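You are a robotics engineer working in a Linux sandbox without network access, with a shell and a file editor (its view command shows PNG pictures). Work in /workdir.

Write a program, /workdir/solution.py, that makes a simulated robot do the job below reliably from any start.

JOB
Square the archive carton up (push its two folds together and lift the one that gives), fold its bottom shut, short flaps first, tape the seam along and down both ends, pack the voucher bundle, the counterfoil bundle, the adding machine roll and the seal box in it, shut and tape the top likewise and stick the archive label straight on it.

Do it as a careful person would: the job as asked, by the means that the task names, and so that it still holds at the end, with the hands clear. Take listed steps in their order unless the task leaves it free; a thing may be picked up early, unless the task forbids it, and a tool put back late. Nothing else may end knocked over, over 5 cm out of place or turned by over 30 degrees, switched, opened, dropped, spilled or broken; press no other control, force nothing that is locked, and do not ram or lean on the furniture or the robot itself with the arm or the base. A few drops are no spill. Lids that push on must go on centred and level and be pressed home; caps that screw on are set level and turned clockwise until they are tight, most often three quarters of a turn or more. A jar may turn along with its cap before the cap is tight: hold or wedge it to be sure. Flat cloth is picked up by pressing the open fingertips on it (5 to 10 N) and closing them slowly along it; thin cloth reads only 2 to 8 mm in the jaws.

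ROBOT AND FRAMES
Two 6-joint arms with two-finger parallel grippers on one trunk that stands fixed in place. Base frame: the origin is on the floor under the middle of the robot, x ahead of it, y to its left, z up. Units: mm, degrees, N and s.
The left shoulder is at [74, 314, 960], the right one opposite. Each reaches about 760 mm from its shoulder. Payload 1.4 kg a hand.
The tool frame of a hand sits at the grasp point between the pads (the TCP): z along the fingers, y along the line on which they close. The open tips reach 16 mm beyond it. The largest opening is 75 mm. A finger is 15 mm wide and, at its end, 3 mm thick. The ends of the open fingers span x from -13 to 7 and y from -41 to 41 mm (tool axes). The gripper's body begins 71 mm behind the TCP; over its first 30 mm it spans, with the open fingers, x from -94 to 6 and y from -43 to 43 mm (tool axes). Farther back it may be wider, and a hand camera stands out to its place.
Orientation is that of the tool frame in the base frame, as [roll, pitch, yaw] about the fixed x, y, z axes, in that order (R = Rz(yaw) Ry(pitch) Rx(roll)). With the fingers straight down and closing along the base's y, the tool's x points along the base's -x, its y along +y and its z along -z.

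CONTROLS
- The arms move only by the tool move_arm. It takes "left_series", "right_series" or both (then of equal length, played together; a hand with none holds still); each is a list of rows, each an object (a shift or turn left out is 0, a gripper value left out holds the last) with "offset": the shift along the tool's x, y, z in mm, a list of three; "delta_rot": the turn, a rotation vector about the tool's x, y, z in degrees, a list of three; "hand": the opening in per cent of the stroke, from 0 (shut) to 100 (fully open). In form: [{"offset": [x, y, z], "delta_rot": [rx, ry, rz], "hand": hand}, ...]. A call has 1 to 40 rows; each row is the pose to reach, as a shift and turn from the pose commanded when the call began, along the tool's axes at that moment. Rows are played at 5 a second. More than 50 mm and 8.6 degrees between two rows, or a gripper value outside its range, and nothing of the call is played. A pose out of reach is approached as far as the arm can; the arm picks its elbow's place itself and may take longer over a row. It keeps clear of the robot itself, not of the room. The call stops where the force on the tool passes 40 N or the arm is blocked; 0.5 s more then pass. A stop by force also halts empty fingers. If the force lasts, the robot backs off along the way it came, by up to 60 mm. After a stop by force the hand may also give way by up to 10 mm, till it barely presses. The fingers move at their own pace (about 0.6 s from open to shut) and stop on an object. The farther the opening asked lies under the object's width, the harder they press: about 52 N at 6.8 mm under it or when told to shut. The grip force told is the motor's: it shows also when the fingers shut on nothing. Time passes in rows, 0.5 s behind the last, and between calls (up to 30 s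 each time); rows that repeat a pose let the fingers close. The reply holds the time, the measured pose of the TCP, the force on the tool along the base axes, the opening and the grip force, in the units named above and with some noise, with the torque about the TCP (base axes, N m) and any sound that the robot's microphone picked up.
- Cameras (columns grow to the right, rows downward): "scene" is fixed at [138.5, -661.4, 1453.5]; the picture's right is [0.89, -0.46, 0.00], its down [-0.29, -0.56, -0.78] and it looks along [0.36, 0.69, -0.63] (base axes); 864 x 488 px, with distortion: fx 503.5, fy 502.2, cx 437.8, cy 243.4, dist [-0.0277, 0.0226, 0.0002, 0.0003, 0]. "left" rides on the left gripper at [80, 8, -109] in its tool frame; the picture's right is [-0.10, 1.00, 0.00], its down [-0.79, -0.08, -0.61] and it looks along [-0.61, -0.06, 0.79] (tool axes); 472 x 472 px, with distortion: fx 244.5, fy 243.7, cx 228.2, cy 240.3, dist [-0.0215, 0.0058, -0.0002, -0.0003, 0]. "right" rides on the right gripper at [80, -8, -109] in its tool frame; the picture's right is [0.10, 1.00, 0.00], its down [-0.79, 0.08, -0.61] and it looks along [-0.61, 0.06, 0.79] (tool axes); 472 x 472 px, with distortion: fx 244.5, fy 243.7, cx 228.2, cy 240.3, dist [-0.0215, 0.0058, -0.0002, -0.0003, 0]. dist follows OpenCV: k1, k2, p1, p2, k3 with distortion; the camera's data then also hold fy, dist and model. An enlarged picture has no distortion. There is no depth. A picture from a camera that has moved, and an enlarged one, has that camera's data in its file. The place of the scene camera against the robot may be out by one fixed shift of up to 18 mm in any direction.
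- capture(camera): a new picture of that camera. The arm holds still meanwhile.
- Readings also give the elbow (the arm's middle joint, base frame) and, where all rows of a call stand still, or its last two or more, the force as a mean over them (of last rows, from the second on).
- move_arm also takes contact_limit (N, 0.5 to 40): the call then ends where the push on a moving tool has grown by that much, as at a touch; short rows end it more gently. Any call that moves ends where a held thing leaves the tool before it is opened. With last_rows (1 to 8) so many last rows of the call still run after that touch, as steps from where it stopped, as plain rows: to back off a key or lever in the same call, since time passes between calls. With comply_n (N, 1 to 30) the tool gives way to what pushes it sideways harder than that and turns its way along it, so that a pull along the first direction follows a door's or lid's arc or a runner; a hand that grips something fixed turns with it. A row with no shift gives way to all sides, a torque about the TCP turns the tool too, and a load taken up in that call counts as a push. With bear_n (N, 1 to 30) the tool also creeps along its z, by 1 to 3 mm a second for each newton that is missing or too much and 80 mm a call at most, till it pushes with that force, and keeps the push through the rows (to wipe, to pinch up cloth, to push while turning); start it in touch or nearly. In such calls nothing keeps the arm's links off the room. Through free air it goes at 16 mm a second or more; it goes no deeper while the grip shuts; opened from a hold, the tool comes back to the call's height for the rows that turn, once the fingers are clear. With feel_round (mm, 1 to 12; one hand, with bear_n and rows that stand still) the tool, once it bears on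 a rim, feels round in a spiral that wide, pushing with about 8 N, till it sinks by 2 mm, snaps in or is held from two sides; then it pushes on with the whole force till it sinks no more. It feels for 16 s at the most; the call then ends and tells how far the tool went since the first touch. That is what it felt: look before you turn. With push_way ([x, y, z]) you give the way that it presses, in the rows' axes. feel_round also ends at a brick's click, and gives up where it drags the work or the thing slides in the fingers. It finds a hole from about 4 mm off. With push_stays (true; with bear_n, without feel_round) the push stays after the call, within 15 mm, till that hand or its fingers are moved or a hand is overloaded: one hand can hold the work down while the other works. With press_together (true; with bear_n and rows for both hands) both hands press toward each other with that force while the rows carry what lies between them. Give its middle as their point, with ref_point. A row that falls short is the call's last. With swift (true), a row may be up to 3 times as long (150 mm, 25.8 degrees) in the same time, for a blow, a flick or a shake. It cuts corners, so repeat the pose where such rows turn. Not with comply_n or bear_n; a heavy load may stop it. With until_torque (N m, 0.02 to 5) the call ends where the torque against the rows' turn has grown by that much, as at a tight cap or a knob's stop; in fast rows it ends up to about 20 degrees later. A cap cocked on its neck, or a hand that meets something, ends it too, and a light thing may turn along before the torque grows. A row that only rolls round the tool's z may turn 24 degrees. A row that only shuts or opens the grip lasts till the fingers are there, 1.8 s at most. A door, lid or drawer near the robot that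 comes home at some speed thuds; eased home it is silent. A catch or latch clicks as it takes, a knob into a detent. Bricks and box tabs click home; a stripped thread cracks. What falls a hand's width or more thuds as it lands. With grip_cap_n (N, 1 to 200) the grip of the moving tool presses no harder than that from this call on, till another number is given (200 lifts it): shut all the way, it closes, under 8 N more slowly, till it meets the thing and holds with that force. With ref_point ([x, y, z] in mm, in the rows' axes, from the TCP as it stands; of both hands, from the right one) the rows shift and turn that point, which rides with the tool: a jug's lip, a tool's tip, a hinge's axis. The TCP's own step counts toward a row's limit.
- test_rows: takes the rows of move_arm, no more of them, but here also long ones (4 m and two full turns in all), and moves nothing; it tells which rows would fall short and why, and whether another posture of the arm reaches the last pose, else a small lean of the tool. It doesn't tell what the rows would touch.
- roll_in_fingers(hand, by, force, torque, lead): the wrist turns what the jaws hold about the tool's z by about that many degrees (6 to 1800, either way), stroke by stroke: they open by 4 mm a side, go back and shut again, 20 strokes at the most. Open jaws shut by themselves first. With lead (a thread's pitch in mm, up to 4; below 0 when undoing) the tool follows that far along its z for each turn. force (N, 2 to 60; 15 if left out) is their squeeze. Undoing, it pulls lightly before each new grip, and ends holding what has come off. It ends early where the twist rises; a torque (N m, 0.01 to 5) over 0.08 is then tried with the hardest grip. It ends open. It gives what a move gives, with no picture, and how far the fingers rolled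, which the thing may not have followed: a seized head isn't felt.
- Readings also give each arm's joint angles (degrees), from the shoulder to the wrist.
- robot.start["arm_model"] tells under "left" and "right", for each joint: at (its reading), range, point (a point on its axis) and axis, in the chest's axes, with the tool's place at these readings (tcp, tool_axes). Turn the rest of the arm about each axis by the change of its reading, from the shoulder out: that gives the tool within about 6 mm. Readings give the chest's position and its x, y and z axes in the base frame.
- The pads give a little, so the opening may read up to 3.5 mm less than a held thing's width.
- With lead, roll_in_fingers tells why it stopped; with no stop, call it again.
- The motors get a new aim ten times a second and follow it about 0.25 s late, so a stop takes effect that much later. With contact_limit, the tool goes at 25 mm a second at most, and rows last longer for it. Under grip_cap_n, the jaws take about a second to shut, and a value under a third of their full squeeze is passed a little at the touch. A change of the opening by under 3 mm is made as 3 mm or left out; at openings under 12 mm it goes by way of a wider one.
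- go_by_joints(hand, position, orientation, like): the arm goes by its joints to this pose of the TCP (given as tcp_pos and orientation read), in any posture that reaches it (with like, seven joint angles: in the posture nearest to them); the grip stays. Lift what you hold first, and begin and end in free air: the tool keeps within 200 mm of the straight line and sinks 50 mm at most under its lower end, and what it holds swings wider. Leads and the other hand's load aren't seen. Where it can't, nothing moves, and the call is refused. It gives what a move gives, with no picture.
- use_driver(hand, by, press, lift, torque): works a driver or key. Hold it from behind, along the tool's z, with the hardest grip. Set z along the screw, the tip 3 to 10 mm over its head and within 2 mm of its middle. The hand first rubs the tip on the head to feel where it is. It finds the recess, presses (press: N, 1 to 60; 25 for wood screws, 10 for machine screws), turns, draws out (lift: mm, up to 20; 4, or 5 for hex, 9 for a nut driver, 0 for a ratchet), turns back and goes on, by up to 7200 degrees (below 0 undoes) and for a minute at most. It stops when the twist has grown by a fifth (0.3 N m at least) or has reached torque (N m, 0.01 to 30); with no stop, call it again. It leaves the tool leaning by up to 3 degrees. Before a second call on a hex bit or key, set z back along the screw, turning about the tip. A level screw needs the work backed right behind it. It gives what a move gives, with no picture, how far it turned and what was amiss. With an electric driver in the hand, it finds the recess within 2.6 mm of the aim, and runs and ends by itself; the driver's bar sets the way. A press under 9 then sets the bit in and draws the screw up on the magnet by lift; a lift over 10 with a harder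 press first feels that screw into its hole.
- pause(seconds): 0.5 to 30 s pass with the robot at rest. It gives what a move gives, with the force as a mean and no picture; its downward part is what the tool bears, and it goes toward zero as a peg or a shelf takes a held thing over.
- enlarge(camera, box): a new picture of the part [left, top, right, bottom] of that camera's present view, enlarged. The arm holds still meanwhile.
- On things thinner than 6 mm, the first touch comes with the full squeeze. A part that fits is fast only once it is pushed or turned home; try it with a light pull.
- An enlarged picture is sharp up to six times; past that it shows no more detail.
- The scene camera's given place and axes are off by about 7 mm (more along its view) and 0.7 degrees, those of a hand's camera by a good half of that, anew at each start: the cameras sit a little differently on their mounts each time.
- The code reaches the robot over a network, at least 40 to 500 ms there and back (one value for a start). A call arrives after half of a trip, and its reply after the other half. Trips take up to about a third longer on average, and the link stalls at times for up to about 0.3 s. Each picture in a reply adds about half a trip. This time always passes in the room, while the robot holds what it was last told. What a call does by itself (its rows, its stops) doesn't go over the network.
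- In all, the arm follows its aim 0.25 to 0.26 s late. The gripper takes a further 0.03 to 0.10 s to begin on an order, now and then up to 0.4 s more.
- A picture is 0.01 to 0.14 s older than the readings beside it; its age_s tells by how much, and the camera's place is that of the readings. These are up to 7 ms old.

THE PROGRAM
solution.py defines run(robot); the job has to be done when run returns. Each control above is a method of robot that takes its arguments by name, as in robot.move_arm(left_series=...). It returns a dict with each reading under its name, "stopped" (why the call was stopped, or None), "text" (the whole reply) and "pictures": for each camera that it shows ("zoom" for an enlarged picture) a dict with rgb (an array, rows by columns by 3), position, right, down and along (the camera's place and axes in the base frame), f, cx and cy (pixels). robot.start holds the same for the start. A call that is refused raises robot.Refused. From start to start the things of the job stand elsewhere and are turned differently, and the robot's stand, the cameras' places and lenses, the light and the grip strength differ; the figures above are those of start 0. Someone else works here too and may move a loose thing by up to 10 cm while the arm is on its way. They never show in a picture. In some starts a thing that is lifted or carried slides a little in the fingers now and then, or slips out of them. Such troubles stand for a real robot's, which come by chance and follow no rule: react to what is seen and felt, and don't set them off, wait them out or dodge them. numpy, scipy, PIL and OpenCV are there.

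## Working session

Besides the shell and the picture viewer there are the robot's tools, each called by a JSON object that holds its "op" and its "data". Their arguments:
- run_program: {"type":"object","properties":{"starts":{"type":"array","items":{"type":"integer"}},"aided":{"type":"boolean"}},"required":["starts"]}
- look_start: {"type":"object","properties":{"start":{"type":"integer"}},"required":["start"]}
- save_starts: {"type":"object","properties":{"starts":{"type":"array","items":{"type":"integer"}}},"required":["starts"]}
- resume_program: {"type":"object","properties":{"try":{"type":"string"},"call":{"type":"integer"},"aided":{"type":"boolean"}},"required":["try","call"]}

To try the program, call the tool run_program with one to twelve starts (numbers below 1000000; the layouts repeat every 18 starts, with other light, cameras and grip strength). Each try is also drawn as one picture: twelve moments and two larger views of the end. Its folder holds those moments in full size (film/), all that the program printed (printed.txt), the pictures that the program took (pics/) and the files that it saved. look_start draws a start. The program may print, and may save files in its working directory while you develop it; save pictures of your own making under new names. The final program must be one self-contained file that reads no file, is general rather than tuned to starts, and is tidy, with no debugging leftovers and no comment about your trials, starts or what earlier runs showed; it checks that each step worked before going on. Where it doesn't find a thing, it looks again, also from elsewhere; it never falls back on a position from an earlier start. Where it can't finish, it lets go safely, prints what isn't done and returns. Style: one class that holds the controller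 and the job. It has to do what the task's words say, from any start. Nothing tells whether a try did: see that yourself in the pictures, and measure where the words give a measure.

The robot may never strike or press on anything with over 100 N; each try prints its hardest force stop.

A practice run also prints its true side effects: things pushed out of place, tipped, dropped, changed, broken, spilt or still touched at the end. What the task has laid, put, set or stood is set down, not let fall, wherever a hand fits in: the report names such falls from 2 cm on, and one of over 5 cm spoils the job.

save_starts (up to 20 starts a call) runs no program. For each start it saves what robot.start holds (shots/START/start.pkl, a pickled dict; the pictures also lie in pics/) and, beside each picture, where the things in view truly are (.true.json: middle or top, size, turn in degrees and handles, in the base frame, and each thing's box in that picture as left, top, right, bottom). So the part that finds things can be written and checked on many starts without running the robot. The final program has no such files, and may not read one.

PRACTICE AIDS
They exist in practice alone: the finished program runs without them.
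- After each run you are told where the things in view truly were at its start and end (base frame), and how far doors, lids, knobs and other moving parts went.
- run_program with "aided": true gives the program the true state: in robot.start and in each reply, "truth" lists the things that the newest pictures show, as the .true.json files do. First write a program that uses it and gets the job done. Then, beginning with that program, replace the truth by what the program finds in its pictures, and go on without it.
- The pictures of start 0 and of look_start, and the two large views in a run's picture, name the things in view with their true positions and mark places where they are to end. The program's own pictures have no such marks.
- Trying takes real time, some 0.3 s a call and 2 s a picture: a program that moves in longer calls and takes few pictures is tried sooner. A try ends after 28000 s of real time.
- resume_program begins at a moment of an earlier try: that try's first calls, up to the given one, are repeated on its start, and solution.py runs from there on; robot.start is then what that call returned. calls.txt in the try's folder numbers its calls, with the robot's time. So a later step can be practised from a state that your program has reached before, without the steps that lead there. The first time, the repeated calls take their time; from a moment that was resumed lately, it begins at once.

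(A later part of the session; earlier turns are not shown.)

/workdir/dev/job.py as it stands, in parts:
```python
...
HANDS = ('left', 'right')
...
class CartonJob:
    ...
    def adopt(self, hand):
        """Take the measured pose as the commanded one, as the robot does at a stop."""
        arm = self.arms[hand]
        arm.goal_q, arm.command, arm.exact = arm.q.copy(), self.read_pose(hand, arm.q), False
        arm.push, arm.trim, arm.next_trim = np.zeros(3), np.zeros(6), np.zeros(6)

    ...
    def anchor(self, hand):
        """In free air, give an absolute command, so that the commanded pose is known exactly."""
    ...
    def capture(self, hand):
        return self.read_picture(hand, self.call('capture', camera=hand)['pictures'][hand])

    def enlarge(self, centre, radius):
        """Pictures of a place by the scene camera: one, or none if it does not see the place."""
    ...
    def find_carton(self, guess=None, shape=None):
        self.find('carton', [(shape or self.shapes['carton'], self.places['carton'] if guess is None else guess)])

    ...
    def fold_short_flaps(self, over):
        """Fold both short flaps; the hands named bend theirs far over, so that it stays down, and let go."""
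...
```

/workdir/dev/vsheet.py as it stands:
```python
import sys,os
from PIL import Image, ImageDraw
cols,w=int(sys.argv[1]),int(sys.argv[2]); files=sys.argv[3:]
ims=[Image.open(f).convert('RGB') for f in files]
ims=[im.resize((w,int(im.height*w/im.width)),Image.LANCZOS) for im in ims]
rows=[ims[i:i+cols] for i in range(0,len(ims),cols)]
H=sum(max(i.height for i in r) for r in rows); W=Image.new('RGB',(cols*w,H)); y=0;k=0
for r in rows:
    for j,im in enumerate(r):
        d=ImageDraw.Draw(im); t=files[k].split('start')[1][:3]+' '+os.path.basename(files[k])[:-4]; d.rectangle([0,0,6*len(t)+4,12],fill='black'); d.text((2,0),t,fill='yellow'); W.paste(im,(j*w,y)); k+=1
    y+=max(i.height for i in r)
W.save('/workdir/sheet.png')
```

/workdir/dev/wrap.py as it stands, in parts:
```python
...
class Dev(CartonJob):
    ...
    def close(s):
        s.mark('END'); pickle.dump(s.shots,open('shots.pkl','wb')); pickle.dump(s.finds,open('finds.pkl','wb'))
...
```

```bash
cd /workdir; sed -n 44,100p runs/109_start217/calls.txt | tr '\n' ';'; echo; grep -n -E "upend|MARK|FOUND|carton|fold" runs/110_start217/log.txt | sed -n '/push_folds\|square/,$p' | cut -c1-230 | tail -70; cat > solution.py <<'E'
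import numpy as np
def run(robot):
    s = robot.start
    print({k: s[k] for k in s if k.endswith(('tcp_pos','orientation','force','opening')) or k == 'time'})
    r = robot.capture(camera='scene')
    for t in r.get('truth', []):
        if 'wall' in t['name'] or t['name']=='archive carton': print(t)
E
```

```text
44 95.8 s capture;45 96.2 s capture;46 96.4 s enlarge;47 101.6 s move_arm;48 103.7 s move_arm;49 105.0 s move_arm;50 107.0 s move_arm;51 108.2 s move_arm;52 110.6 s move_arm;53 112.3 s move_arm;54 113.8 s move_arm;55 115.4 s move_arm;56 116.7 s move_arm;57 118.2 s move_arm;58 121.6 s move_arm;59 123.5 s move_arm;60 124.6 s move_arm;61 125.7 s move_arm;62 128.0 s move_arm;63 129.3 s move_arm;64 130.6 s move_arm;65 132.5 s move_arm;66 139.2 s pause;67 142.1 s move_arm;68 145.1 s move_arm;69 145.3 s capture;70 145.6 s capture;71 145.9 s enlarge;72 153.0 s move_arm;73 155.7 s move_arm;74 156.8 s move_arm;75 160.7 s move_arm;76 165.1 s move_arm;77 166.2 s move_arm;78 168.3 s move_arm;79 172.8 s move_arm;80 173.0 s capture;81 173.3 s capture;82 173.6 s enlarge;83 178.5 s move_arm;84 179.8 s move_arm;85 181.1 s move_arm;86 182.4 s move_arm;87 183.7 s move_arm;88 185.1 s move_arm;89 186.4 s move_arm;90 187.7 s move_arm;91 191.0 s move_arm;92 194.2 s move_arm;93 196.4 s move_arm;94 196.6 s capture;95 196.9 s capture;96 197.2 s enlarge;97 202.1 s move_arm;98 203.4 s move_arm;99 204.5 s move_arm;100 206.1 s move_arm;
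53:[49 t=105 w=159]     carton [489.0, -65.0, 752.0] -91.0 0 49 backB=0 backT=0? backW=178 frontB=0? frontT=0 leftB=0 leftT=0 leftW=2 rightT=0 rightW=2?
54:[50 t=107 w=160] push_folds:1082 l p[481.  63. 766.] lag[ -0. -13.  -3.] F[-2.  4.  5.] o0 d19 r p[ 476. -337.  766.] lag[-1. 11. -3.] F[ 1. -2.  2.] o0 d14
55:[50 t=107 w=160]     carton [489.0, -65.0, 752.0] -91.0 0 50 backB=0 backT=0 backW=178 frontB=0? frontT=0? leftB=0 leftT=0 leftW=2 rightT=0 rightW=2?
56:[51 t=108 w=162] push_folds:1083 l p[482.  55. 767.] lag[-0. -3. -4.] F[1. 5. 6.] o0 d23 r p[ 477. -323.  767.] lag[-2. -6. -3.] F[-1. -4.  1.] o0 d21
57:[51 t=108 w=162]     carton [489.0, -62.0, 752.0] -91.0 0 51 backB=0 backT=0 backW=178 frontB=0? frontT=0? leftB=0 leftT=0 leftW=2 rightT=0 rightW=2?
58:[52 t=110 w=165] push_folds:1084 r p[ 473. -320.  798.] lag[ 2. -5.  4.] F[-2. -4. -1.] o0 d21
59:[52 t=110 w=165]     carton [488.0, -62.0, 761.0] -91.0 5 52 backB=0 backT=0 backW=178 frontB=0? frontT=0? leftB=0 leftT=0 leftW=2 rightT=0 rightW=2?
60:[53 t=112 w=167] push_folds:1086 l p[481.  52. 767.] lag[ 1.  1. -4.] F[ 1. 14.  6.] o0 d59 r p[ 473. -316.  798.] lag[ 2. -9.  4.] F[  0. -12.   1.] o0 d65
61:[53 t=112 w=167]     carton [488.0, -61.0, 761.0] -91.0 5 53 backB=0 backT=0 backW=178 frontB=0? frontT=0? leftB=0 leftT=0 leftW=2 rightT=0 rightW=2?
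62:[54 t=113 w=169] push_folds:1086 l p[480.  49. 767.] lag[ 2.  4. -4.] F[ 2. 19.  3.] o0 d85 r p[ 472. -313.  799.] lag[  3. -13.   3.] F[ -1. -17.   2.] o0 d92
63:[54 t=113 w=169]     carton [487.0, -63.0, 752.0] -92.0 0 54 backB=0 backT=0 backW=165 frontB=0? frontT=0? leftB=0 leftT=0 leftW=14 rightT=0 rightW=2?
64:[55 t=115 w=172] push_folds:1086 l p[480.  47. 769.] lag[ 1.  5. -6.] F[ 2. 25.  6.] o0 d113 r p[ 472. -310.  803.] lag[  3. -16.  -1.] F[ -2. -23.   5.] o0 d119
65:[55 t=115 w=172]     carton [487.0, -63.0, 752.0] -92.0 0 55 backB=0 backT=0 backW=163 frontB=0? frontT=0? leftB=0 leftT=0 leftW=16 rightT=0 rightW=2?
66:[56 t=116 w=174] push_folds:1088 l p[482.  53. 768.] lag[-1. -1. -5.] F[ 0. 10.  4.] o0 d41 r p[ 471. -308.  815.] lag[ 5. -6.  7.] F[ -2. -13.   3.] o0 d68
67:[56 t=116 w=174]     carton [487.0, -62.0, 752.0] -92.0 0 56 backB=0 backT=0 backW=159 frontB=0? frontT=0 leftB=0 leftT=0 leftW=21 rightT=0 rightW=2?
68:[57 t=118 w=177] push_folds:1088 l p[482.  55. 767.] lag[-1. -3. -4.] F[1. 6. 3.] o0 d28 r p[ 472. -293.  850.] lag[ 2. -1.  3.] F[-1. -9.  4.] o0 d48
69:[57 t=118 w=177]     carton [487.0, -62.0, 752.0] -92.0 0 57 backB=0 backT=0 backW=143 frontB=0? frontT=0 leftB=0 leftT=0 leftW=36 rightT=0 rightW=2?
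70:[58 t=121 w=181] push_folds:1088 l p[482.  57. 766.] lag[-1. -4. -4.] F[1. 4. 3.] o0 d20 r p[ 486. -240.  902.] lag[-9. -2. -4.] F[ 2. -6. 10.] o0 d55
71:[58 t=121 w=181]     carton [487.0, -62.0, 752.0] -92.0 0 58 backB=0? backT=0 backW=113 frontB=0 frontT=0 leftB=0 leftT=0 leftW=66 rightT=0 rightW=2?
72:[59 t=123 w=185] push_folds:1088 l p[482.  57. 766.] lag[-1. -5. -3.] F[1. 3. 2.] o0 d14 r p[ 486. -191.  913.] lag[-8. -6. -4.] F[-0. -4. 14.] o0 d74
73:[59 t=123 w=185]     carton [487.0, -62.0, 753.0] -92.0 1 59 backB=0? backT=0 backW=94 frontB=0 frontT=0 leftB=0 leftT=0 leftW=85 rightT=0 rightW=2?
74:[60 t=124 w=186] push_folds:1092 r p[ 485. -186.  913.] lag[-7. -6. -5.] F[ 0. -3. 13.] o0 d75
75:[60 t=124 w=186]     carton [487.0, -63.0, 753.0] -92.0 1 60 backB=0? backT=0 backW=91 frontB=0 frontT=0 leftB=0 leftT=0 leftW=88 rightT=0 rightW=2?
76:[61 t=125 w=188] push_folds:1092 r p[ 485. -187.  913.] lag[-7. -5. -5.] F[ 3. -1. 14.] o0 d76
77:[61 t=125 w=188]     carton [487.0, -63.0, 753.0] -92.0 1 61 backB=0? backT=0 backW=92 frontB=0 frontT=0 leftB=0 leftT=0 leftW=87 rightT=0 rightW=2?
78:[62 t=127 w=191] push_folds:1093 l p[482. 231. 968.] lag[ 1.  1. -3.] F[-4.  0. -1.] o0 d3
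79:[62 t=127 w=191]     carton [487.0, -63.0, 752.0] -92.0 0 62 backB=0 backT=0 backW=92 frontB=0 frontT=0 leftB=0 leftT=0? leftW=87 rightT=0 rightW=2?
80:[63 t=129 w=193] push_folds:1095 r p[ 485. -171.  914.] lag[-6.  6. -8.] F[ 1. -1. 13.] o0 d73
81:[63 t=129 w=193]     carton [487.0, -63.0, 752.0] -92.0 0 63 backB=0 backT=0 backW=86 frontB=0 frontT=0 leftB=0 leftT=0? leftW=93 rightT=0 rightW=2?
82:[64 t=130 w=194] push_folds:1095 r p[ 486. -129.  904.] lag[ -7.   2. -10.] F[4. 2. 8.] o0 d50
83:[64 t=130 w=194]     carton [486.0, -62.0, 752.0] -92.0 0 64 backB=0 backT=0 backW=68 frontB=0 frontT=0 leftB=0 leftT=0? leftW=111 rightT=0 rightW=2?
84:[65 t=132 w=197] push_folds:1095 r p[ 463. -108.  851.] lag[17. 18. 15.] F[-1. -2.  3.] o0 d11
85:[65 t=132 w=197]     carton [483.0, -60.0, 752.0] -92.0 0 65 backB=0 backT=0 backW=45 frontB=0 frontT=0 leftB=0? leftT=0? leftW=135 rightT=0 rightW=2?
86:[67 t=142 w=207] push_folds:1098 r p[ 478. -222.  937.] lag[-0. -0.  2.] F[1. 1. 0.] o0 d2
87:[67 t=142 w=207]     carton [483.0, -60.0, 752.0] -93.0 0 67 backB=0 backT=0 backW=89 frontB=0? frontT=0 leftB=0 leftT=0 leftW=90 rightT=0 rightW=2?
90:[71 t=144 w=215] FOUND carton 0 [475.2 -57.6 827. ] -2.4 err [-7.8  2.4] 0.6 age 0
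91:[71 t=144 w=215]  carton [483.0, -60.0, 752.0] -93.0 0 71 backB=0 backT=0 backW=89 frontB=0? frontT=0? leftB=0 leftT=0 leftW=90 rightB=0 rightT=0? rightW=90
92:[71 t=144 w=215] MARK stand_tube
94:[73 t=156 w=223] upend:1129 r p[ 367. -124.  908.] lag[ 0.  1. -1.] F[-1. -0.  1.] o34 d2
95:[73 t=156 w=223]     carton [483.0, -60.0, 752.0] -93.0 0 73 backB=0 backT=0 backW=89 frontB=0 frontT=0? leftB=0 leftT=0? leftW=90 rightB=0 rightT=0 rightW=90
96:[75 t=161 w=231] upend:1132 r p[ 425. -118. 1033.] lag[3. 2. 3.] F[-3. -1. -2.] o2 d5
97:[75 t=161 w=231]     carton [324.0, -45.0, 874.0] -91.0 69 75 backB=0 backT=0 backW=91 frontB=0 frontT=0? leftB=0 leftT=0? leftW=88 rightB=0 rightT=0 rightW=88
98:[76 t=165 w=239] upend:1133 r p[ 512. -114.  978.] lag[ 3. -1. -3.] F[-2. -1. -0.] o2 d4
99:[76 t=165 w=239]     carton [370.0, -46.0, 871.0] -91.0 90 76 backB=6 backT=0 backW=87 frontB=0 frontT=0? leftB=0 leftT=0? leftW=92 rightB=0 rightT=0 rightW=92
100:[78 t=168 w=242] upend:1135 r p[ 509. -128. 1064.] lag[ 1. -1.  2.] F[-3. -2. -3.] o22 d3
101:[78 t=168 w=242]     carton [369.0, -46.0, 871.0] -91.0 90 78 backB=1 backT=0 backW=87 frontB=0 frontT=0? leftB=0 leftT=0? leftW=92 rightB=0 rightT=0 rightW=92
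104:[82 t=173 w=250] FOUND carton 0 [440.  -46.1 871.3] -0.7 err [-5.   1.3] 0.3 age 0
105:[82 t=173 w=250]  carton [369.0, -46.0, 871.0] -91.0 90 82 backB=1 backT=0? backW=87 frontB=0 frontT=0? leftB=0 leftT=0 leftW=92 rightB=0 rightT=0 rightW=92
106:[82 t=173 w=250] MARK fold_bottom
108:[84 t=180 w=256] fold_short_flaps:1226 l p[438.  80. 983.] lag[ 1. -4. -1.] F[-2.  2. -1.] o0 d4 r p[ 436. -172.  982.] lag[ 0.  4. -0.] F[-1. -1. -0.] o0 d4
109:[84 t=180 w=256]     carton [369.0, -48.0, 871.0] -91.0 90 84 backB=1 backT=0? backW=88 frontB=0 frontT=0? leftB=2 leftT=0 leftW=91 rightB=2 rightT=0 rightW=91
110:[85 t=181 w=258] fold:1220 l p[436.  58. 981.] lag[ 3. -1. -2.] F[-3.  4.  0.] o0 d16 r p[ 438. -152.  980.] lag[-1.  3. -1.] F[ 0. -4.  2.] o0 d18
111:[85 t=181 w=258]     carton [369.0, -48.0, 871.0] -91.0 90 85 backB=1 backT=0? backW=88 frontB=0 frontT=0? leftB=22 leftT=0 leftW=91 rightB=20 rightT=0 rightW=91
112:[86 t=182 w=260] fold:1220 l p[437.  32. 964.] lag[2. 3. 3.] F[1. 3. 3.] o0 d16 r p[ 437. -127.  962.] lag[-0.  0.  5.] F[-1. -4.  1.] o0 d17
113:[86 t=182 w=260]     carton [369.0, -48.0, 871.0] -91.0 90 86 backB=1 backT=0? backW=88 frontB=0 frontT=0? leftB=51 leftT=0 leftW=91 rightB=50 rightT=0 rightW=91
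114:[87 t=184 w=262] fold:1220 l p[436.  21. 941.] lag[ 2. -2.  6.] F[-1.  2.  4.] o0 d20 r p[ 436. -116.  941.] lag[1. 4. 6.] F[ 2. -3.  4.] o0 d18
115:[87 t=184 w=262]     carton [369.0, -48.0, 871.0] -91.0 90 87 backB=1 backT=0? backW=88 frontB=0 frontT=0? leftB=79 leftT=0 leftW=91 rightB=78 rightT=0 rightW=91
116:[88 t=185 w=264] fold:1220 l p[434.  18. 916.] lag[ 4. -5. 11.] F[-0. -0.  3.] o0 d23 r p[ 433. -112.  918.] lag[4. 7. 9.] F[-1.  0.  3.] o0 d19
117:[88 t=185 w=264]     carton [369.0, -48.0, 871.0] -91.0 90 88 backB=1 backT=0? backW=88 frontB=0 frontT=0? leftB=106 leftT=0 leftW=91 rightB=105 rightT=0 rightW=91
118:[89 t=186 w=266] fold:1220 l p[438.  19. 898.] lag[ 0. -2.  1.] F[-2.  0.  2.] o0 d20 r p[ 435. -112.  898.] lag[2. 3. 1.] F[-2.  1.  2.] o0 d17
119:[89 t=186 w=266]     carton [369.0, -48.0, 871.0] -91.0 90 89 backB=1 backT=0? backW=88 frontB=0 frontT=0? leftB=124 leftT=0 leftW=91 rightB=125 rightT=0 rightW=91
120:[90 t=188 w=268] fold:1220 l p[438.  31. 883.] lag[ 1. -4.  1.] F[ 0. -2.  2.] o0 d19 r p[ 435. -123.  883.] lag[1. 4. 0.] F[0. 2. 2.] o0 d17
121:[90 t=188 w=268]     carton [369.0, -48.0, 871.0] -91.0 90 90 backB=1 backT=0? backW=88 frontB=0 frontT=0? leftB=144 leftT=0 leftW=91 rightB=144 rightT=0 rightW=91
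122:[91 t=191 w=274] fold:1220 l p[438.  44. 872.] lag[ 1. -2.  2.] F[ 0. -3.  1.] o0 d19 r p[ 435. -137.  873.] lag[1. 3. 1.] F[0. 3. 1.] o0 d17
123:[91 t=191 w=274]     carton [369.0, -48.0, 871.0] -91.0 90 91 backB=1? backT=0? backW=88 frontB=0 frontT=1 leftB=160 leftT=0 leftW=91 rightB=161 rightT=0 rightW=91
124:[92 t=194 w=277] fold_short_flaps:1230 l p[ 439.   78. 1009.] lag[ 0. -0.  6.] F[-1.  0. -1.] o0 d6 r p[ 436. -170. 1013.] lag[ 0. -0.  2.] F[-2. -0. -1.] o0 d2
125:[92 t=194 w=277]     carton [369.0, -48.0, 871.0] -91.0 90 92 backB=1 backT=0? backW=88 frontB=0 frontT=1? leftB=90 leftT=0 leftW=91 rightB=91 rightT=0 rightW=91
128:[96 t=196 w=284] FOUND carton 0 [441.1 -47.2 871.3] -0.5 err [-3.9  2.1] 0.5 age 0
129:[96 t=196 w=284]  carton [369.0, -48.0, 871.0] -91.0 90 96 backB=1 backT=0? backW=88 frontB=0 frontT=1? leftB=90 leftT=0 leftW=91 rightB=91 rightT=0 rightW=91
131:[97 t=203 w=288] MARK END
```

{"op": "resume_program", "data": {"try": "109_start217", "call": 71, "aided": true}}

```text
start 217: the program ran to its end; ended at 146 s after 1 calls; force stops 0; side effects: none; picture: runs/111_start217/film.png
truly, at the start (base frame, mm): archive carton middle [472.0, -55.0, 752.0], turned -85.0 degrees; voucher bundle middle [394.0, 182.0, 776.0], turned -87.0 degrees; archive carton inside top [432.0, -59.0, 828.0], turned -85.0 degrees; counterfoil bundle middle [592.0, 191.0, 774.0], turned -87.0 degrees; adding machine roll middle [491.0, 230.0, 781.0], turned -87.0 degrees; seal box middle [495.0, 143.0, 777.0], turned -87.0 degrees; archive label middle [397.0, -451.0, 837.0], turned -86.0 degrees; archive carton front bottom flap middle [388.0, -62.0, 752.0], turned to 0.0 degrees (shut 90.0, open 0.0); archive carton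 back bottom flap middle [400.0, -212.0, 761.0], turned to 0.0 degrees (shut 90.0, open 0.0); archive carton left bottom flap middle [389.0, -27.0, 758.0], turned to 0.0 degrees (shut 90.0, open 0.0); archive carton left wall middle [469.0, -20.0, 758.0], turned to 2.0 degrees (shut 90.0, open 0.0); archive carton back wall middle [484.0, -205.0, 761.0], turned to 178.0 degrees (shut 90.0, open 0.0); archive carton front top flap middle [555.0, -49.0, 752.0], turned to 0.0 degrees (shut 90.0, open 0.0); archive carton left top flap middle [548.0, -14.0, 758.0], turned to 0.0 degrees (shut 90.0, open 0.0); archive carton back top flap middle [567.0, -198.0, 761.0], turned to 0.0 degrees (shut 90.0, open 0.0); stationery drawer middle [464.0, -100.0, 637.0], slid to 0.0 (shut 0.0, open 270.0)
truly, at the end (base frame, mm): archive carton middle [480.0, -75.0, 752.0], turned -92.0 degrees; voucher bundle middle [394.0, 182.0, 776.0], turned -87.0 degrees; counterfoil bundle middle [592.0, 191.0, 774.0], turned -87.0 degrees; adding machine roll middle [491.0, 230.0, 781.0], turned -87.0 degrees; seal box middle [495.0, 143.0, 777.0], turned -87.0 degrees; archive label middle [397.0, -451.0, 837.0], turned -86.0 degrees; archive carton back bottom flap middle [396.0, -69.0, 905.0], turned to -0.0 degrees (shut 90.0, open 0.0); archive carton back wall middle [480.0, -73.0, 905.0], turned to 89.2 degrees (shut 90.0, open 0.0); archive carton left bottom flap middle [405.0, 41.0, 829.0], turned to -0.0 degrees (shut 90.0, open 0.0); archive carton left wall middle [485.0, 38.0, 829.0], turned to 90.8 degrees (shut 90.0, open 0.0); archive carton right bottom flap middle [396.0, -182.0, 829.0], turned to -0.0 degrees (shut 90.0, open 0.0); archive carton back top flap middle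 [564.0, -76.0, 905.0], turned to -0.0 degrees (shut 90.0, open 0.0); archive carton right wall middle [475.0, -186.0, 829.0], turned to 90.8 degrees (shut 90.0, open 0.0); archive carton left top flap middle [565.0, 34.0, 829.0], turned to -0.0 degrees (shut 90.0, open 0.0); label feeder middle [423.0, -450.0, 799.0], turned -86.0 degrees; archive carton right top flap middle [555.0, -189.0, 829.0], turned to -0.0 degrees (shut 90.0, open 0.0)
truly, parts that move: archive carton front bottom flap turns from 90 (shut) to 0 (open) degrees: 0 at the start, 0 to 0.4 on the way, 0.4 at the end; archive carton back bottom flap turns from 90 (shut) to 0 (open) degrees: 0 at the start, 0 to 0 on the way, -0 at the end; archive carton left bottom flap turns from 90 (shut) to 0 (open) degrees: 0 at the start, 0 to 0 on the way, -0 at the end; archive carton left wall turns from 90 (shut) to 0 (open) degrees: 2 at the start, 2 to 135 on the way, 90.8 at the end; archive carton back wall turns from 90 (shut) to 0 (open) degrees: 178 at the start, 45 to 178 on the way, 89.2 at the end; archive carton front top flap turns from 90 (shut) to 0 (open) degrees: 0 at the start, 0 to 0 on the way, 0 at the end; archive carton left top flap turns from 90 (shut) to 0 (open) degrees: 0 at the start, 0 to 0 on the way, -0 at the end; archive carton back top flap turns from 90 (shut) to 0 (open) degrees: 0 at the start, 0 to 0 on the way, -0 at the end
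{'time': 145.9, 'left_tcp_pos': [390.1, 41.2, 1033.2], 'left_orientation': [179.2, 48.9, 118.0], 'left_wrist_force': [0.2, 0.7, -0.1], 'left_opening': 0.0, 'left_finger_force': 40.7, 'right_tcp_pos': [386.2, -318.5, 1030.1], 'right_orientation': [-175.6, 47.1, -114.6], 'right_wrist_force': [0.7, 0.8, 1.1], 'right_opening': 0.0, 'right_finger_force': 35.9}
{'name': 'archive carton', 'centre': [480.0, -75.0, 752.0], 'size': [220.0, 91.0, 4.0], 'yaw': -92.0, 'tilt': 0, 'foot_top_z': [750.0, 753.0]}
{'name': 'archive carton back wall', 'centre': [480.0, -73.0, 905.0], 'moves': 'turns', 'axis': [-1.0, 0.04, 0.0], 'pivot': [476.0, -183.0, 903.0], 'now': 89.2, 'shut_open': [90.0, 0.0]}
{'name': 'archive carton left wall', 'centre': [485.0, 38.0, 829.0], 'moves': 'turns', 'axis': [-1.0, 0.04, 0.0], 'pivot': [485.0, 37.0, 904.0], 'now': 90.8, 'shut_open': [90.0, 0.0]}
```

{"op": "resume_program", "data": {"try": "109_start217", "call": 82, "aided": true}}

```text
start 217: the program ran to its end; ended at 174 s after 1 calls; force stops 0; side effects: none; picture: runs/112_start217/film.png
truly, at the start (base frame, mm): archive carton middle [472.0, -55.0, 752.0], turned -85.0 degrees; voucher bundle middle [394.0, 182.0, 776.0], turned -87.0 degrees; archive carton inside top [432.0, -59.0, 828.0], turned -85.0 degrees; counterfoil bundle middle [592.0, 191.0, 774.0], turned -87.0 degrees; adding machine roll middle [491.0, 230.0, 781.0], turned -87.0 degrees; seal box middle [495.0, 143.0, 777.0], turned -87.0 degrees; archive label middle [397.0, -451.0, 837.0], turned -86.0 degrees; archive carton front bottom flap middle [388.0, -62.0, 752.0], turned to 0.0 degrees (shut 90.0, open 0.0); archive carton back bottom flap middle [400.0, -212.0, 761.0], turned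 to 0.0 degrees (shut 90.0, open 0.0); archive carton left bottom flap middle [389.0, -27.0, 758.0], turned to 0.0 degrees (shut 90.0, open 0.0); archive carton left wall middle [469.0, -20.0, 758.0], turned to 2.0 degrees (shut 90.0, open 0.0); archive carton back wall middle [484.0, -205.0, 761.0], turned to 178.0 degrees (shut 90.0, open 0.0); archive carton front top flap middle [555.0, -49.0, 752.0], turned to 0.0 degrees (shut 90.0, open 0.0); archive carton left top flap middle [548.0, -14.0, 758.0], turned to 0.0 degrees (shut 90.0, open 0.0); archive carton back top flap middle [567.0, -198.0, 761.0], turned to 0.0 degrees (shut 90.0, open 0.0); stationery drawer middle [464.0, -100.0, 637.0], slid to 0.0 (shut 0.0, open 270.0)
truly, at the end (base frame, mm): archive carton middle [373.0, -38.0, 871.0], turned -90.0 degrees; voucher bundle middle [394.0, 182.0, 776.0], turned -87.0 degrees; archive carton inside top [449.0, -38.0, 911.0], turned -90.0 degrees; counterfoil bundle middle [592.0, 191.0, 774.0], turned -87.0 degrees; adding machine roll middle [491.0, 230.0, 781.0], turned -87.0 degrees; seal box middle [495.0, 143.0, 777.0], turned -87.0 degrees; archive label middle [397.0, -451.0, 837.0], turned -86.0 degrees; archive carton left bottom flap middle [450.0, 68.0, 951.0], turned to -0.0 degrees (shut 90.0, open 0.0); archive carton right bottom flap middle [448.0, -156.0, 951.0], turned to -0.0 degrees (shut 90.0, open 0.0); archive carton front bottom flap middle [373.0, -38.0, 955.0], turned to 0.4 degrees (shut 90.0, open 0.0); archive carton left wall middle [450.0, 68.0, 871.0], turned to 85.7 degrees (shut 90.0, open 0.0); archive carton right wall middle [449.0, -156.0, 871.0], turned to 85.7 degrees (shut 90.0, open 0.0); archive carton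 back bottom flap middle [525.0, -50.0, 955.0], turned to 1.3 degrees (shut 90.0, open 0.0); archive carton left top flap middle [450.0, 68.0, 792.0], turned to -0.0 degrees (shut 90.0, open 0.0); archive carton back wall middle [526.0, -50.0, 871.0], turned to 94.3 degrees (shut 90.0, open 0.0); archive carton right top flap middle [448.0, -156.0, 792.0], turned to -0.0 degrees (shut 90.0, open 0.0)
truly, parts that move: archive carton front bottom flap turns from 90 (shut) to 0 (open) degrees: 0 at the start, 0 to 0.4 on the way, 0.4 at the end; archive carton back bottom flap turns from 90 (shut) to 0 (open) degrees: 0 at the start, -6.5 to 5.4 on the way, 1.3 at the end; archive carton left bottom flap turns from 90 (shut) to 0 (open) degrees: 0 at the start, 0 to 0 on the way, -0 at the end; archive carton left wall turns from 90 (shut) to 0 (open) degrees: 2 at the start, 2 to 90.8 on the way, 85.7 at the end; archive carton back wall turns from 90 (shut) to 0 (open) degrees: 178 at the start, 89.2 to 178 on the way, 94.3 at the end; archive carton front top flap turns from 90 (shut) to 0 (open) degrees: 0 at the start, 0 to 0 on the way, 0 at the end; archive carton left top flap turns from 90 (shut) to 0 (open) degrees: 0 at the start, 0 to 0 on the way, -0 at the end; archive carton back top flap turns from 90 (shut) to 0 (open) degrees: 0 at the start, 0 to 0 on the way, 0 at the end
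{'time': 173.9, 'left_tcp_pos': [382.8, 117.3, 1074.6], 'left_orientation': [178.6, 48.4, 117.1], 'left_wrist_force': [0.0, 0.6, -0.1], 'left_opening': 0.0, 'left_finger_force': 40.9, 'right_tcp_pos': [379.1, -241.7, 1074.8], 'right_orientation': [-176.0, 47.9, -115.3], 'right_wrist_force': [0.1, 0.8, 0.5], 'right_opening': 0.0, 'right_finger_force': 35.9}
{'name': 'archive carton', 'centre': [373.0, -38.0, 871.0], 'size': [220.0, 91.0, 4.0], 'yaw': -90.0, 'tilt': 90, 'foot_top_z': [826.0, 917.0]}
{'name': 'archive carton left wall', 'centre': [450.0, 68.0, 871.0], 'moves': 'turns', 'axis': [0.0, 0.0, 1.0], 'pivot': [525.0, 60.0, 871.0], 'now': 85.7, 'shut_open': [90.0, 0.0]}
{'name': 'archive carton right wall', 'centre': [449.0, -156.0, 871.0], 'moves': 'turns', 'axis': [0.0, 0.0, 1.0], 'pivot': [374.0, -148.0, 871.0], 'now': 85.7, 'shut_open': [90.0, 0.0]}
{'name': 'archive carton back wall', 'centre': [526.0, -50.0, 871.0], 'moves': 'turns', 'axis': [0.0, 0.0, 1.0], 'pivot': [523.0, -160.0, 871.0], 'now': 94.3, 'shut_open': [90.0, 0.0]}
```

```bash
cd /workdir; cat > solution.py <<'E'
import sys
sys.path.insert(0,'/workdir/dev')
from wrap import *
def run(robot):
    s=Dev(robot,('110_start217',82))
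    try:
        for h in HANDS: s.adopt(h); s.anchor(h)
        s.find_carton()
        s.fold_short_flaps(HANDS)
    finally: s.close()
E
```

```text
(no output)
```

{"op": "resume_program", "data": {"try": "109_start217", "call": 82, "aided": true}}

```text
start 217: the program ran to its end; ended at 197 s after 16 calls; force stops 0; side effects: none; picture: runs/113_start217/film.png
truly, at the start (base frame, mm): archive carton middle [472.0, -55.0, 752.0], turned -85.0 degrees; voucher bundle middle [394.0, 182.0, 776.0], turned -87.0 degrees; archive carton inside top [432.0, -59.0, 828.0], turned -85.0 degrees; counterfoil bundle middle [592.0, 191.0, 774.0], turned -87.0 degrees; adding machine roll middle [491.0, 230.0, 781.0], turned -87.0 degrees; seal box middle [495.0, 143.0, 777.0], turned -87.0 degrees; archive label middle [397.0, -451.0, 837.0], turned -86.0 degrees; archive carton front bottom flap middle [388.0, -62.0, 752.0], turned to 0.0 degrees (shut 90.0, open 0.0); archive carton back bottom flap middle [400.0, -212.0, 761.0], turned to 0.0 degrees (shut 90.0, open 0.0); archive carton left bottom flap middle [389.0, -27.0, 758.0], turned to 0.0 degrees (shut 90.0, open 0.0); archive carton left wall middle [469.0, -20.0, 758.0], turned to 2.0 degrees (shut 90.0, open 0.0); archive carton back wall middle [484.0, -205.0, 761.0], turned to 178.0 degrees (shut 90.0, open 0.0); archive carton front top flap middle [555.0, -49.0, 752.0], turned to 0.0 degrees (shut 90.0, open 0.0); archive carton left top flap middle [548.0, -14.0, 758.0], turned to 0.0 degrees (shut 90.0, open 0.0); archive carton back top flap middle [567.0, -198.0, 761.0], turned to 0.0 degrees (shut 90.0, open 0.0); stationery drawer middle [464.0, -100.0, 637.0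], slid to 0.0 (shut 0.0, open 270.0)
truly, at the end (base frame, mm): archive carton middle [371.0, -50.0, 871.0], turned -89.0 degrees; voucher bundle middle [394.0, 182.0, 776.0], turned -87.0 degrees; archive carton inside top [448.0, -49.0, 911.0], turned -89.0 degrees; counterfoil bundle middle [592.0, 191.0, 774.0], turned -87.0 degrees; adding machine roll middle [491.0, 230.0, 781.0], turned -87.0 degrees; seal box middle [495.0, 143.0, 777.0], turned -87.0 degrees; archive label middle [397.0, -451.0, 837.0], turned -86.0 degrees; archive carton left bottom flap middle [445.0, 21.0, 912.0], turned to 91.5 degrees (shut 90.0, open 0.0); archive carton right bottom flap middle [450.0, -126.0, 913.0], turned to 90.8 degrees (shut 90.0, open 0.0); archive carton left wall middle [446.0, 59.0, 871.0], turned to 87.5 degrees (shut 90.0, open 0.0); archive carton right wall middle [449.0, -164.0, 871.0], turned to 87.5 degrees (shut 90.0, open 0.0); archive carton front bottom flap middle [370.0, -50.0, 955.0], turned to -1.5 degrees (shut 90.0, open 0.0); archive carton back bottom flap middle [525.0, -55.0, 955.0], turned to -1.5 degrees (shut 90.0, open 0.0); archive carton back wall middle [524.0, -55.0, 871.0], turned to 92.5 degrees (shut 90.0, open 0.0); archive carton left top flap middle [446.0, 59.0, 792.0], turned to -0.0 degrees (shut 90.0, open 0.0); archive carton right top flap middle [449.0, -164.0, 792.0], turned to -0.0 degrees (shut 90.0, open 0.0)
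truly, parts that move: archive carton front bottom flap turns from 90 (shut) to 0 (open) degrees: 0 at the start, -2 to 0.4 on the way, -1.5 at the end; archive carton back bottom flap turns from 90 (shut) to 0 (open) degrees: 0 at the start, -2.1 to 1.3 on the way, -1.5 at the end; archive carton left bottom flap turns from 90 (shut) to 0 (open) degrees: 0 at the start, 0 to 162.1 on the way, 91.5 at the end; archive carton left wall turns from 90 (shut) to 0 (open) degrees: 2 at the start, 2 to 87.5 on the way, 87.5 at the end; archive carton back wall turns from 90 (shut) to 0 (open) degrees: 178 at the start, 92.5 to 178 on the way, 92.5 at the end; archive carton front top flap turns from 90 (shut) to 0 (open) degrees: 0 at the start, 0 to 1.5 on the way, 0.9 at the end; archive carton left top flap turns from 90 (shut) to 0 (open) degrees: 0 at the start, 0 to 0 on the way, -0 at the end; archive carton back top flap turns from 90 (shut) to 0 (open) degrees: 0 at the start, 0 to 0 on the way, 0 at the end
```

```bash
cd /workdir; cut -c1-230 runs/113_start217/log.txt; echo; grep -h -A1 "upend:.*" runs/*/log.txt | grep -E "\] +carton" | awk '{for(i=1;i<=NF;i++) if($i ~ /^leftW=/) printf "%s ", substr($i,7)} NR%4==0{print ""}' | sort | uniq -c | sort -rn | head -60
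```

```text
[85 t=177 w=3] travel attempt 1s l p[ 349.  127. 1068.] q[ 20. -11. 104.  46.  61. -31.] dq0 r p[ 349. -219. 1069.] q[  0. -13. 104.  60.  50. -52.] dq0
[88 t=177 w=6] score 0.45 0 from guess [6.6 1.4]
[88 t=177 w=6] FOUND carton 0 [441.4 -52.5 871.3] 0.7 err [ -7.6 -14.5] 0.7 age 0
[88 t=177 w=6]  carton [373.0, -38.0, 871.0] -90.0 90 88 backB=1 backT=0? backW=94 frontB=0 frontT=1 leftB=0 leftT=0 leftW=85 rightB=0 rightT=0 rightW=85
[89 t=182 w=9] travel approach 4s l p[436.  99. 983.] q[ 20.  23.  80.  59.  56. -64.] dq0 r p[ 441. -205.  982.] q[  5.  20.  82.  69.  53. -85.] dq0
[90 t=183 w=11] fold_short_flaps:1226 l p[437.  74. 983.] lag[ 1. -4. -1.] F[2. 1. 1.] o0 d4 r p[ 440. -178.  983.] lag[ 0.  3. -0.] F[ 2. -1.  1.] o0 d3
[90 t=183 w=11]     carton [371.0, -48.0, 871.0] -89.0 90 90 backB=1 backT=0? backW=94 frontB=0 frontT=1 leftB=2 leftT=0 leftW=85 rightB=2 rightT=0 rightW=85
[91 t=184 w=13] fold:1220 l p[437.  52. 981.] lag[ 1. -2. -2.] F[-1.  4.  1.] o0 d17 r p[ 439. -157.  980.] lag[ 2.  2. -0.] F[ 0. -4.  1.] o0 d17
[91 t=184 w=13]     carton [370.0, -49.0, 871.0] -89.0 90 91 backB=1 backT=0? backW=94 frontB=0 frontT=1 leftB=21 leftT=0 leftW=85 rightB=21 rightT=0 rightW=85
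[92 t=185 w=16] fold:1220 l p[436.  28. 964.] lag[2. 1. 3.] F[0. 4. 2.] o0 d17 r p[ 439. -134.  963.] lag[1. 1. 3.] F[-0. -4.  3.] o0 d18
[92 t=185 w=16]     carton [370.0, -49.0, 871.0] -89.0 90 92 backB=-1 backT=0? backW=94 frontB=-1 frontT=1 leftB=49 leftT=0 leftW=85 rightB=48 rightT=0 rightW=85
[93 t=187 w=18] fold:1220 l p[437.  17. 948.] lag[ 1. -4. -1.] F[-0.  2.  5.] o0 d27 r p[ 438. -123.  947.] lag[1. 5. 0.] F[-1. -2.  5.] o0 d22
[93 t=187 w=18]     carton [371.0, -49.0, 871.0] -89.0 90 93 backB=-2 backT=0? backW=93 frontB=-2 frontT=0 leftB=71 leftT=0 leftW=86 rightB=71 rightT=0 rightW=86
[94 t=188 w=20] fold:1220 l p[434.  11. 916.] lag[ 5. -5. 11.] F[ 2. -3.  3.] o0 d23 r p[ 436. -118.  918.] lag[4. 7. 9.] F[-1.  1.  3.] o0 d18
[94 t=188 w=20]     carton [371.0, -50.0, 871.0] -89.0 90 94 backB=-1 backT=0? backW=92 frontB=-1 frontT=0 leftB=107 leftT=0 leftW=87 rightB=105 rightT=0 rightW=87
[95 t=189 w=22] fold:1220 l p[436.  13. 897.] lag[ 2. -3.  2.] F[-2. -0.  2.] o0 d19 r p[ 438. -118.  898.] lag[2. 2. 1.] F[-2.  1.  2.] o0 d16
[95 t=189 w=22]     carton [371.0, -50.0, 871.0] -89.0 90 95 backB=-1 backT=0? backW=92 frontB=-1 frontT=0 leftB=125 leftT=0 leftW=87 rightB=124 rightT=0 rightW=87
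[96 t=191 w=24] fold:1220 l p[437.  24. 883.] lag[ 1. -4.  1.] F[-2. -0.  1.] o0 d19 r p[ 439. -128.  883.] lag[1. 3. 1.] F[-2. -0.  1.] o0 d17
[96 t=191 w=24]     carton [371.0, -50.0, 871.0] -89.0 90 96 backB=-1 backT=0? backW=92 frontB=-1 frontT=0 leftB=144 leftT=0 leftW=87 rightB=144 rightT=0 rightW=87
[97 t=194 w=29] fold:1220 l p[435.  39. 869.] lag[ 3. -4.  5.] F[ 0. -3. -0.] o0 d17 r p[ 440. -143.  875.] lag[ 0.  3. -0.] F[-1.  2.  1.] o0 d18
[97 t=194 w=29]     carton [371.0, -50.0, 871.0] -89.0 90 97 backB=-1 backT=0? backW=92 frontB=-1 frontT=0 leftB=162 leftT=0 leftW=87 rightB=160 rightT=0 rightW=87
[98 t=197 w=34] fold_short_flaps:1230 l p[ 436.   71. 1011.] lag[1. 0. 3.] F[-0.  0. -0.] o0 d3 r p[ 440. -176. 1011.] lag[ 0. -0.  3.] F[-1. -0. -1.] o0 d3
[98 t=197 w=34]     carton [371.0, -50.0, 871.0] -89.0 90 98 backB=-1 backT=0? backW=92 frontB=-1 frontT=0 leftB=91 leftT=0 leftW=87 rightB=90 rightT=0 rightW=87
[98 t=197 w=34] MARK END

     36 87 87 87 87 
     13 87 87 90 88 
      7 90 90 87 87 
      5 91 91 87 87 
      4 90 88 90 90 
      4 87 87 91 90 
      3 91 88 91 91 
      3 90 88 89 89 
      3 88 88 87 87 
      3 87 87 91 88 
      2 91 89 91 91 
      2 91 89 89 89 
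      2 90 89 89 89 
      2 90 88 91 91 
      2 90 87 89 89 
      2 90 87 87 87 
      2 87 87 91 89 
      2 87 87 90 86 
      2 86 86 87 87 
      2 85 85 87 87 
      2 84 84 87 87 
      1 94 94 87 87 
      1 93 93 87 87 
      1 93 91 89 89 
      1 92 92 
      1 92 91 87 87 
      1 92 87 87 87 
      1 91 90 87 87 
      1 91 90 86 86 
      1 91 90 85 85 
      1 91 89 91 90 
      1 91 89 88 87 
      1 91 89 87 87 
      1 91 88 90 90 
      1 91 88 89 89 
      1 91 87 87 87 
      1 90 90? 87 87 
      1 90 90 85 85 
      1 90 89 86 86 
      1 90 89 85 85 
      1 90 89 83 83 
      1 90 88 94 94 
      1 90 88 94 93 
      1 90 88 92 92 
      1 90 88 92 91 
      1 90 88 91 90 
      1 90 88 91 89 
      1 90 88 88 88 
      1 90 88 88 87 
      1 90 87 91 90 
      1 90 86 91 91 
      1 90 86 88 88? 
      1 90 85 90 90? 
      1 90 85 89 89 
      1 89 89 87 87 
      1 89 87 90 89 
      1 89 87 87 87 
      1 88? 87 87 87 
      1 87? 87? 87? 87? 
      1 87 93 91 88 
```

```bash
cd /workdir; cat > solution.py <<'E'
import numpy as np
def run(robot):
    s = robot.start
    print({k: s[k] for k in s if k.endswith(('tcp_pos','orientation','wrist_force')) or k == 'time'})
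    robot.capture(camera='left'); robot.capture(camera='right'); robot.enlarge(camera='scene', box=[330,90,630,330])
E
```

```text
(no output)
```

{"op": "resume_program", "data": {"try": "109_start217", "call": 84}}

```text
start 217: the program ran to its end; ended at 181 s after 3 calls; force stops 0; side effects: archive carton left bottom is still touched; archive carton right bottom is still touched; picture: runs/114_start217/film.png
truly, at the start (base frame, mm): archive carton middle [472.0, -55.0, 752.0], turned -85.0 degrees; voucher bundle middle [394.0, 182.0, 776.0], turned -87.0 degrees; archive carton inside top [432.0, -59.0, 828.0], turned -85.0 degrees; counterfoil bundle middle [592.0, 191.0, 774.0], turned -87.0 degrees; adding machine roll middle [491.0, 230.0, 781.0], turned -87.0 degrees; seal box middle [495.0, 143.0, 777.0], turned -87.0 degrees; archive label middle [397.0, -451.0, 837.0], turned -86.0 degrees; archive carton front bottom flap middle [388.0, -62.0, 752.0], turned to 0.0 degrees (shut 90.0, open 0.0); archive carton back bottom flap middle [400.0, -212.0, 761.0], turned to 0.0 degrees (shut 90.0, open 0.0); archive carton left bottom flap middle [389.0, -27.0, 758.0], turned to 0.0 degrees (shut 90.0, open 0.0); archive carton left wall middle [469.0, -20.0, 758.0], turned to 2.0 degrees (shut 90.0, open 0.0); archive carton back wall middle [484.0, -205.0, 761.0], turned to 178.0 degrees (shut 90.0, open 0.0); archive carton front top flap middle [555.0, -49.0, 752.0], turned to 0.0 degrees (shut 90.0, open 0.0); archive carton left top flap middle [548.0, -14.0, 758.0], turned to 0.0 degrees (shut 90.0, open 0.0); archive carton back top flap middle [567.0, -198.0, 761.0], turned to 0.0 degrees (shut 90.0, open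 0.0); stationery drawer middle [464.0, -100.0, 637.0], slid to 0.0 (shut 0.0, open 270.0)
truly, at the end (base frame, mm): archive carton middle [375.0, -28.0, 871.0], turned -89.0 degrees; voucher bundle middle [394.0, 182.0, 776.0], turned -87.0 degrees; counterfoil bundle middle [592.0, 191.0, 774.0], turned -87.0 degrees; adding machine roll middle [491.0, 230.0, 781.0], turned -87.0 degrees; seal box middle [495.0, 143.0, 777.0], turned -87.0 degrees; archive label middle [397.0, -451.0, 837.0], turned -86.0 degrees; archive carton right bottom flap middle [453.0, -142.0, 951.0], turned to 3.3 degrees (shut 90.0, open 0.0); archive carton left bottom flap middle [450.0, 78.0, 951.0], turned to 1.9 degrees (shut 90.0, open 0.0); archive carton right wall middle [453.0, -144.0, 871.0], turned to 85.6 degrees (shut 90.0, open 0.0); archive carton left wall middle [450.0, 79.0, 871.0], turned to 85.6 degrees (shut 90.0, open 0.0); archive carton back bottom flap middle [527.0, -37.0, 955.0], turned to 1.3 degrees (shut 90.0, open 0.0); archive carton front bottom flap middle [375.0, -28.0, 955.0], turned to 0.4 degrees (shut 90.0, open 0.0); archive carton back wall middle [528.0, -37.0, 871.0], turned to 94.4 degrees (shut 90.0, open 0.0); archive carton right top flap middle [453.0, -144.0, 792.0], turned to -0.0 degrees (shut 90.0, open 0.0); archive carton left top flap middle [450.0, 79.0, 792.0], turned to -0.0 degrees (shut 90.0, open 0.0); archive carton back top flap middle [528.0, -37.0, 788.0], turned to 0.0 degrees (shut 90.0, open 0.0)
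truly, parts that move: archive carton front bottom flap turns from 90 (shut) to 0 (open) degrees: 0 at the start, 0 to 0.4 on the way, 0.4 at the end; archive carton back bottom flap turns from 90 (shut) to 0 (open) degrees: 0 at the start, 0 to 1.3 on the way, 1.3 at the end; archive carton left bottom flap turns from 90 (shut) to 0 (open) degrees: 0 at the start, 0 to 1.9 on the way, 1.9 at the end; archive carton left wall turns from 90 (shut) to 0 (open) degrees: 2 at the start, 2 to 85.7 on the way, 85.6 at the end; archive carton back wall turns from 90 (shut) to 0 (open) degrees: 178 at the start, 94.3 to 178 on the way, 94.4 at the end; archive carton front top flap turns from 90 (shut) to 0 (open) degrees: 0 at the start, 0 to 1.5 on the way, 1.4 at the end; archive carton left top flap turns from 90 (shut) to 0 (open) degrees: 0 at the start, 0 to 0 on the way, -0 at the end; archive carton back top flap turns from 90 (shut) to 0 (open) degrees: 0 at the start, 0 to 0 on the way, 0 at the end
{'time': 180.0, 'left_tcp_pos': [450.4, 91.5, 982.5], 'left_orientation': [176.0, 37.2, 88.7], 'left_wrist_force': [-1.2, 2.1, -0.7], 'right_tcp_pos': [451.7, -152.8, 983.4], 'right_orientation': [-173.4, 36.9, -85.7], 'right_wrist_force': [-1.5, -0.6, 0.3]}
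```

{"op": "resume_program", "data": {"try": "109_start217", "call": 85}}

```text
start 217: the program ran to its end; ended at 182 s after 3 calls; force stops 0; side effects: archive carton left bottom is still touched; archive carton right bottom is still touched; picture: runs/115_start217/film.png
truly, at the start (base frame, mm): archive carton middle [472.0, -55.0, 752.0], turned -85.0 degrees; voucher bundle middle [394.0, 182.0, 776.0], turned -87.0 degrees; archive carton inside top [432.0, -59.0, 828.0], turned -85.0 degrees; counterfoil bundle middle [592.0, 191.0, 774.0], turned -87.0 degrees; adding machine roll middle [491.0, 230.0, 781.0], turned -87.0 degrees; seal box middle [495.0, 143.0, 777.0], turned -87.0 degrees; archive label middle [397.0, -451.0, 837.0], turned -86.0 degrees; archive carton front bottom flap middle [388.0, -62.0, 752.0], turned to 0.0 degrees (shut 90.0, open 0.0); archive carton back bottom flap middle [400.0, -212.0, 761.0], turned to 0.0 degrees (shut 90.0, open 0.0); archive carton left bottom flap middle [389.0, -27.0, 758.0], turned to 0.0 degrees (shut 90.0, open 0.0); archive carton left wall middle [469.0, -20.0, 758.0], turned to 2.0 degrees (shut 90.0, open 0.0); archive carton back wall middle [484.0, -205.0, 761.0], turned to 178.0 degrees (shut 90.0, open 0.0); archive carton front top flap middle [555.0, -49.0, 752.0], turned to 0.0 degrees (shut 90.0, open 0.0); archive carton left top flap middle [548.0, -14.0, 758.0], turned to 0.0 degrees (shut 90.0, open 0.0); archive carton back top flap middle [567.0, -198.0, 761.0], turned to 0.0 degrees (shut 90.0, open 0.0); stationery drawer middle [464.0, -100.0, 637.0], slid to 0.0 (shut 0.0, open 270.0)
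truly, at the end (base frame, mm): archive carton middle [375.0, -28.0, 871.0], turned -89.0 degrees; voucher bundle middle [394.0, 182.0, 776.0], turned -87.0 degrees; counterfoil bundle middle [592.0, 191.0, 774.0], turned -87.0 degrees; adding machine roll middle [491.0, 230.0, 781.0], turned -87.0 degrees; seal box middle [495.0, 143.0, 777.0], turned -87.0 degrees; archive label middle [397.0, -451.0, 837.0], turned -86.0 degrees; archive carton left bottom flap middle [449.0, 66.0, 949.0], turned to 20.6 degrees (shut 90.0, open 0.0); archive carton right bottom flap middle [454.0, -130.0, 948.0], turned to 22.6 degrees (shut 90.0, open 0.0); archive carton right wall middle [453.0, -144.0, 871.0], turned to 85.6 degrees (shut 90.0, open 0.0); archive carton left wall middle [450.0, 79.0, 871.0], turned to 85.6 degrees (shut 90.0, open 0.0); archive carton back bottom flap middle [528.0, -37.0, 955.0], turned to 1.0 degrees (shut 90.0, open 0.0); archive carton front bottom flap middle [375.0, -28.0, 955.0], turned to 0.4 degrees (shut 90.0, open 0.0); archive carton back wall middle [528.0, -37.0, 871.0], turned to 94.4 degrees (shut 90.0, open 0.0); archive carton right top flap middle [453.0, -144.0, 792.0], turned to -0.0 degrees (shut 90.0, open 0.0); archive carton left top flap middle [450.0, 79.0, 792.0], turned to -0.0 degrees (shut 90.0, open 0.0); archive carton back top flap middle [528.0, -37.0, 788.0], turned to 0.0 degrees (shut 90.0, open 0.0)
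truly, parts that move: archive carton front bottom flap turns from 90 (shut) to 0 (open) degrees: 0 at the start, 0 to 0.4 on the way, 0.4 at the end; archive carton back bottom flap turns from 90 (shut) to 0 (open) degrees: 0 at the start, 0 to 1.3 on the way, 1 at the end; archive carton left bottom flap turns from 90 (shut) to 0 (open) degrees: 0 at the start, 0 to 20.6 on the way, 20.6 at the end; archive carton left wall turns from 90 (shut) to 0 (open) degrees: 2 at the start, 2 to 85.7 on the way, 85.6 at the end; archive carton back wall turns from 90 (shut) to 0 (open) degrees: 178 at the start, 94.3 to 178 on the way, 94.4 at the end; archive carton front top flap turns from 90 (shut) to 0 (open) degrees: 0 at the start, 0 to 1.5 on the way, 1.4 at the end; archive carton left top flap turns from 90 (shut) to 0 (open) degrees: 0 at the start, 0 to 0 on the way, -0 at the end; archive carton back top flap turns from 90 (shut) to 0 (open) degrees: 0 at the start, 0 to 0 on the way, 0 at the end
{'time': 181.3, 'left_tcp_pos': [452.4, 69.9, 980.6], 'left_orientation': [175.5, 37.6, 88.2], 'left_wrist_force': [-3.3, 5.7, -0.2], 'right_tcp_pos': [449.5, -130.4, 982.5], 'right_orientation': [-173.6, 37.5, -85.8], 'right_wrist_force': [1.4, -3.2, 3.0]}
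```

```bash
cd /workdir; python dev/vsheet.py 3 500 $(ls runs/114_start217/pics/*.png | tail -3) $(ls runs/115_start217/pics/*.png | tail -3)
```

```text
(no output)
```

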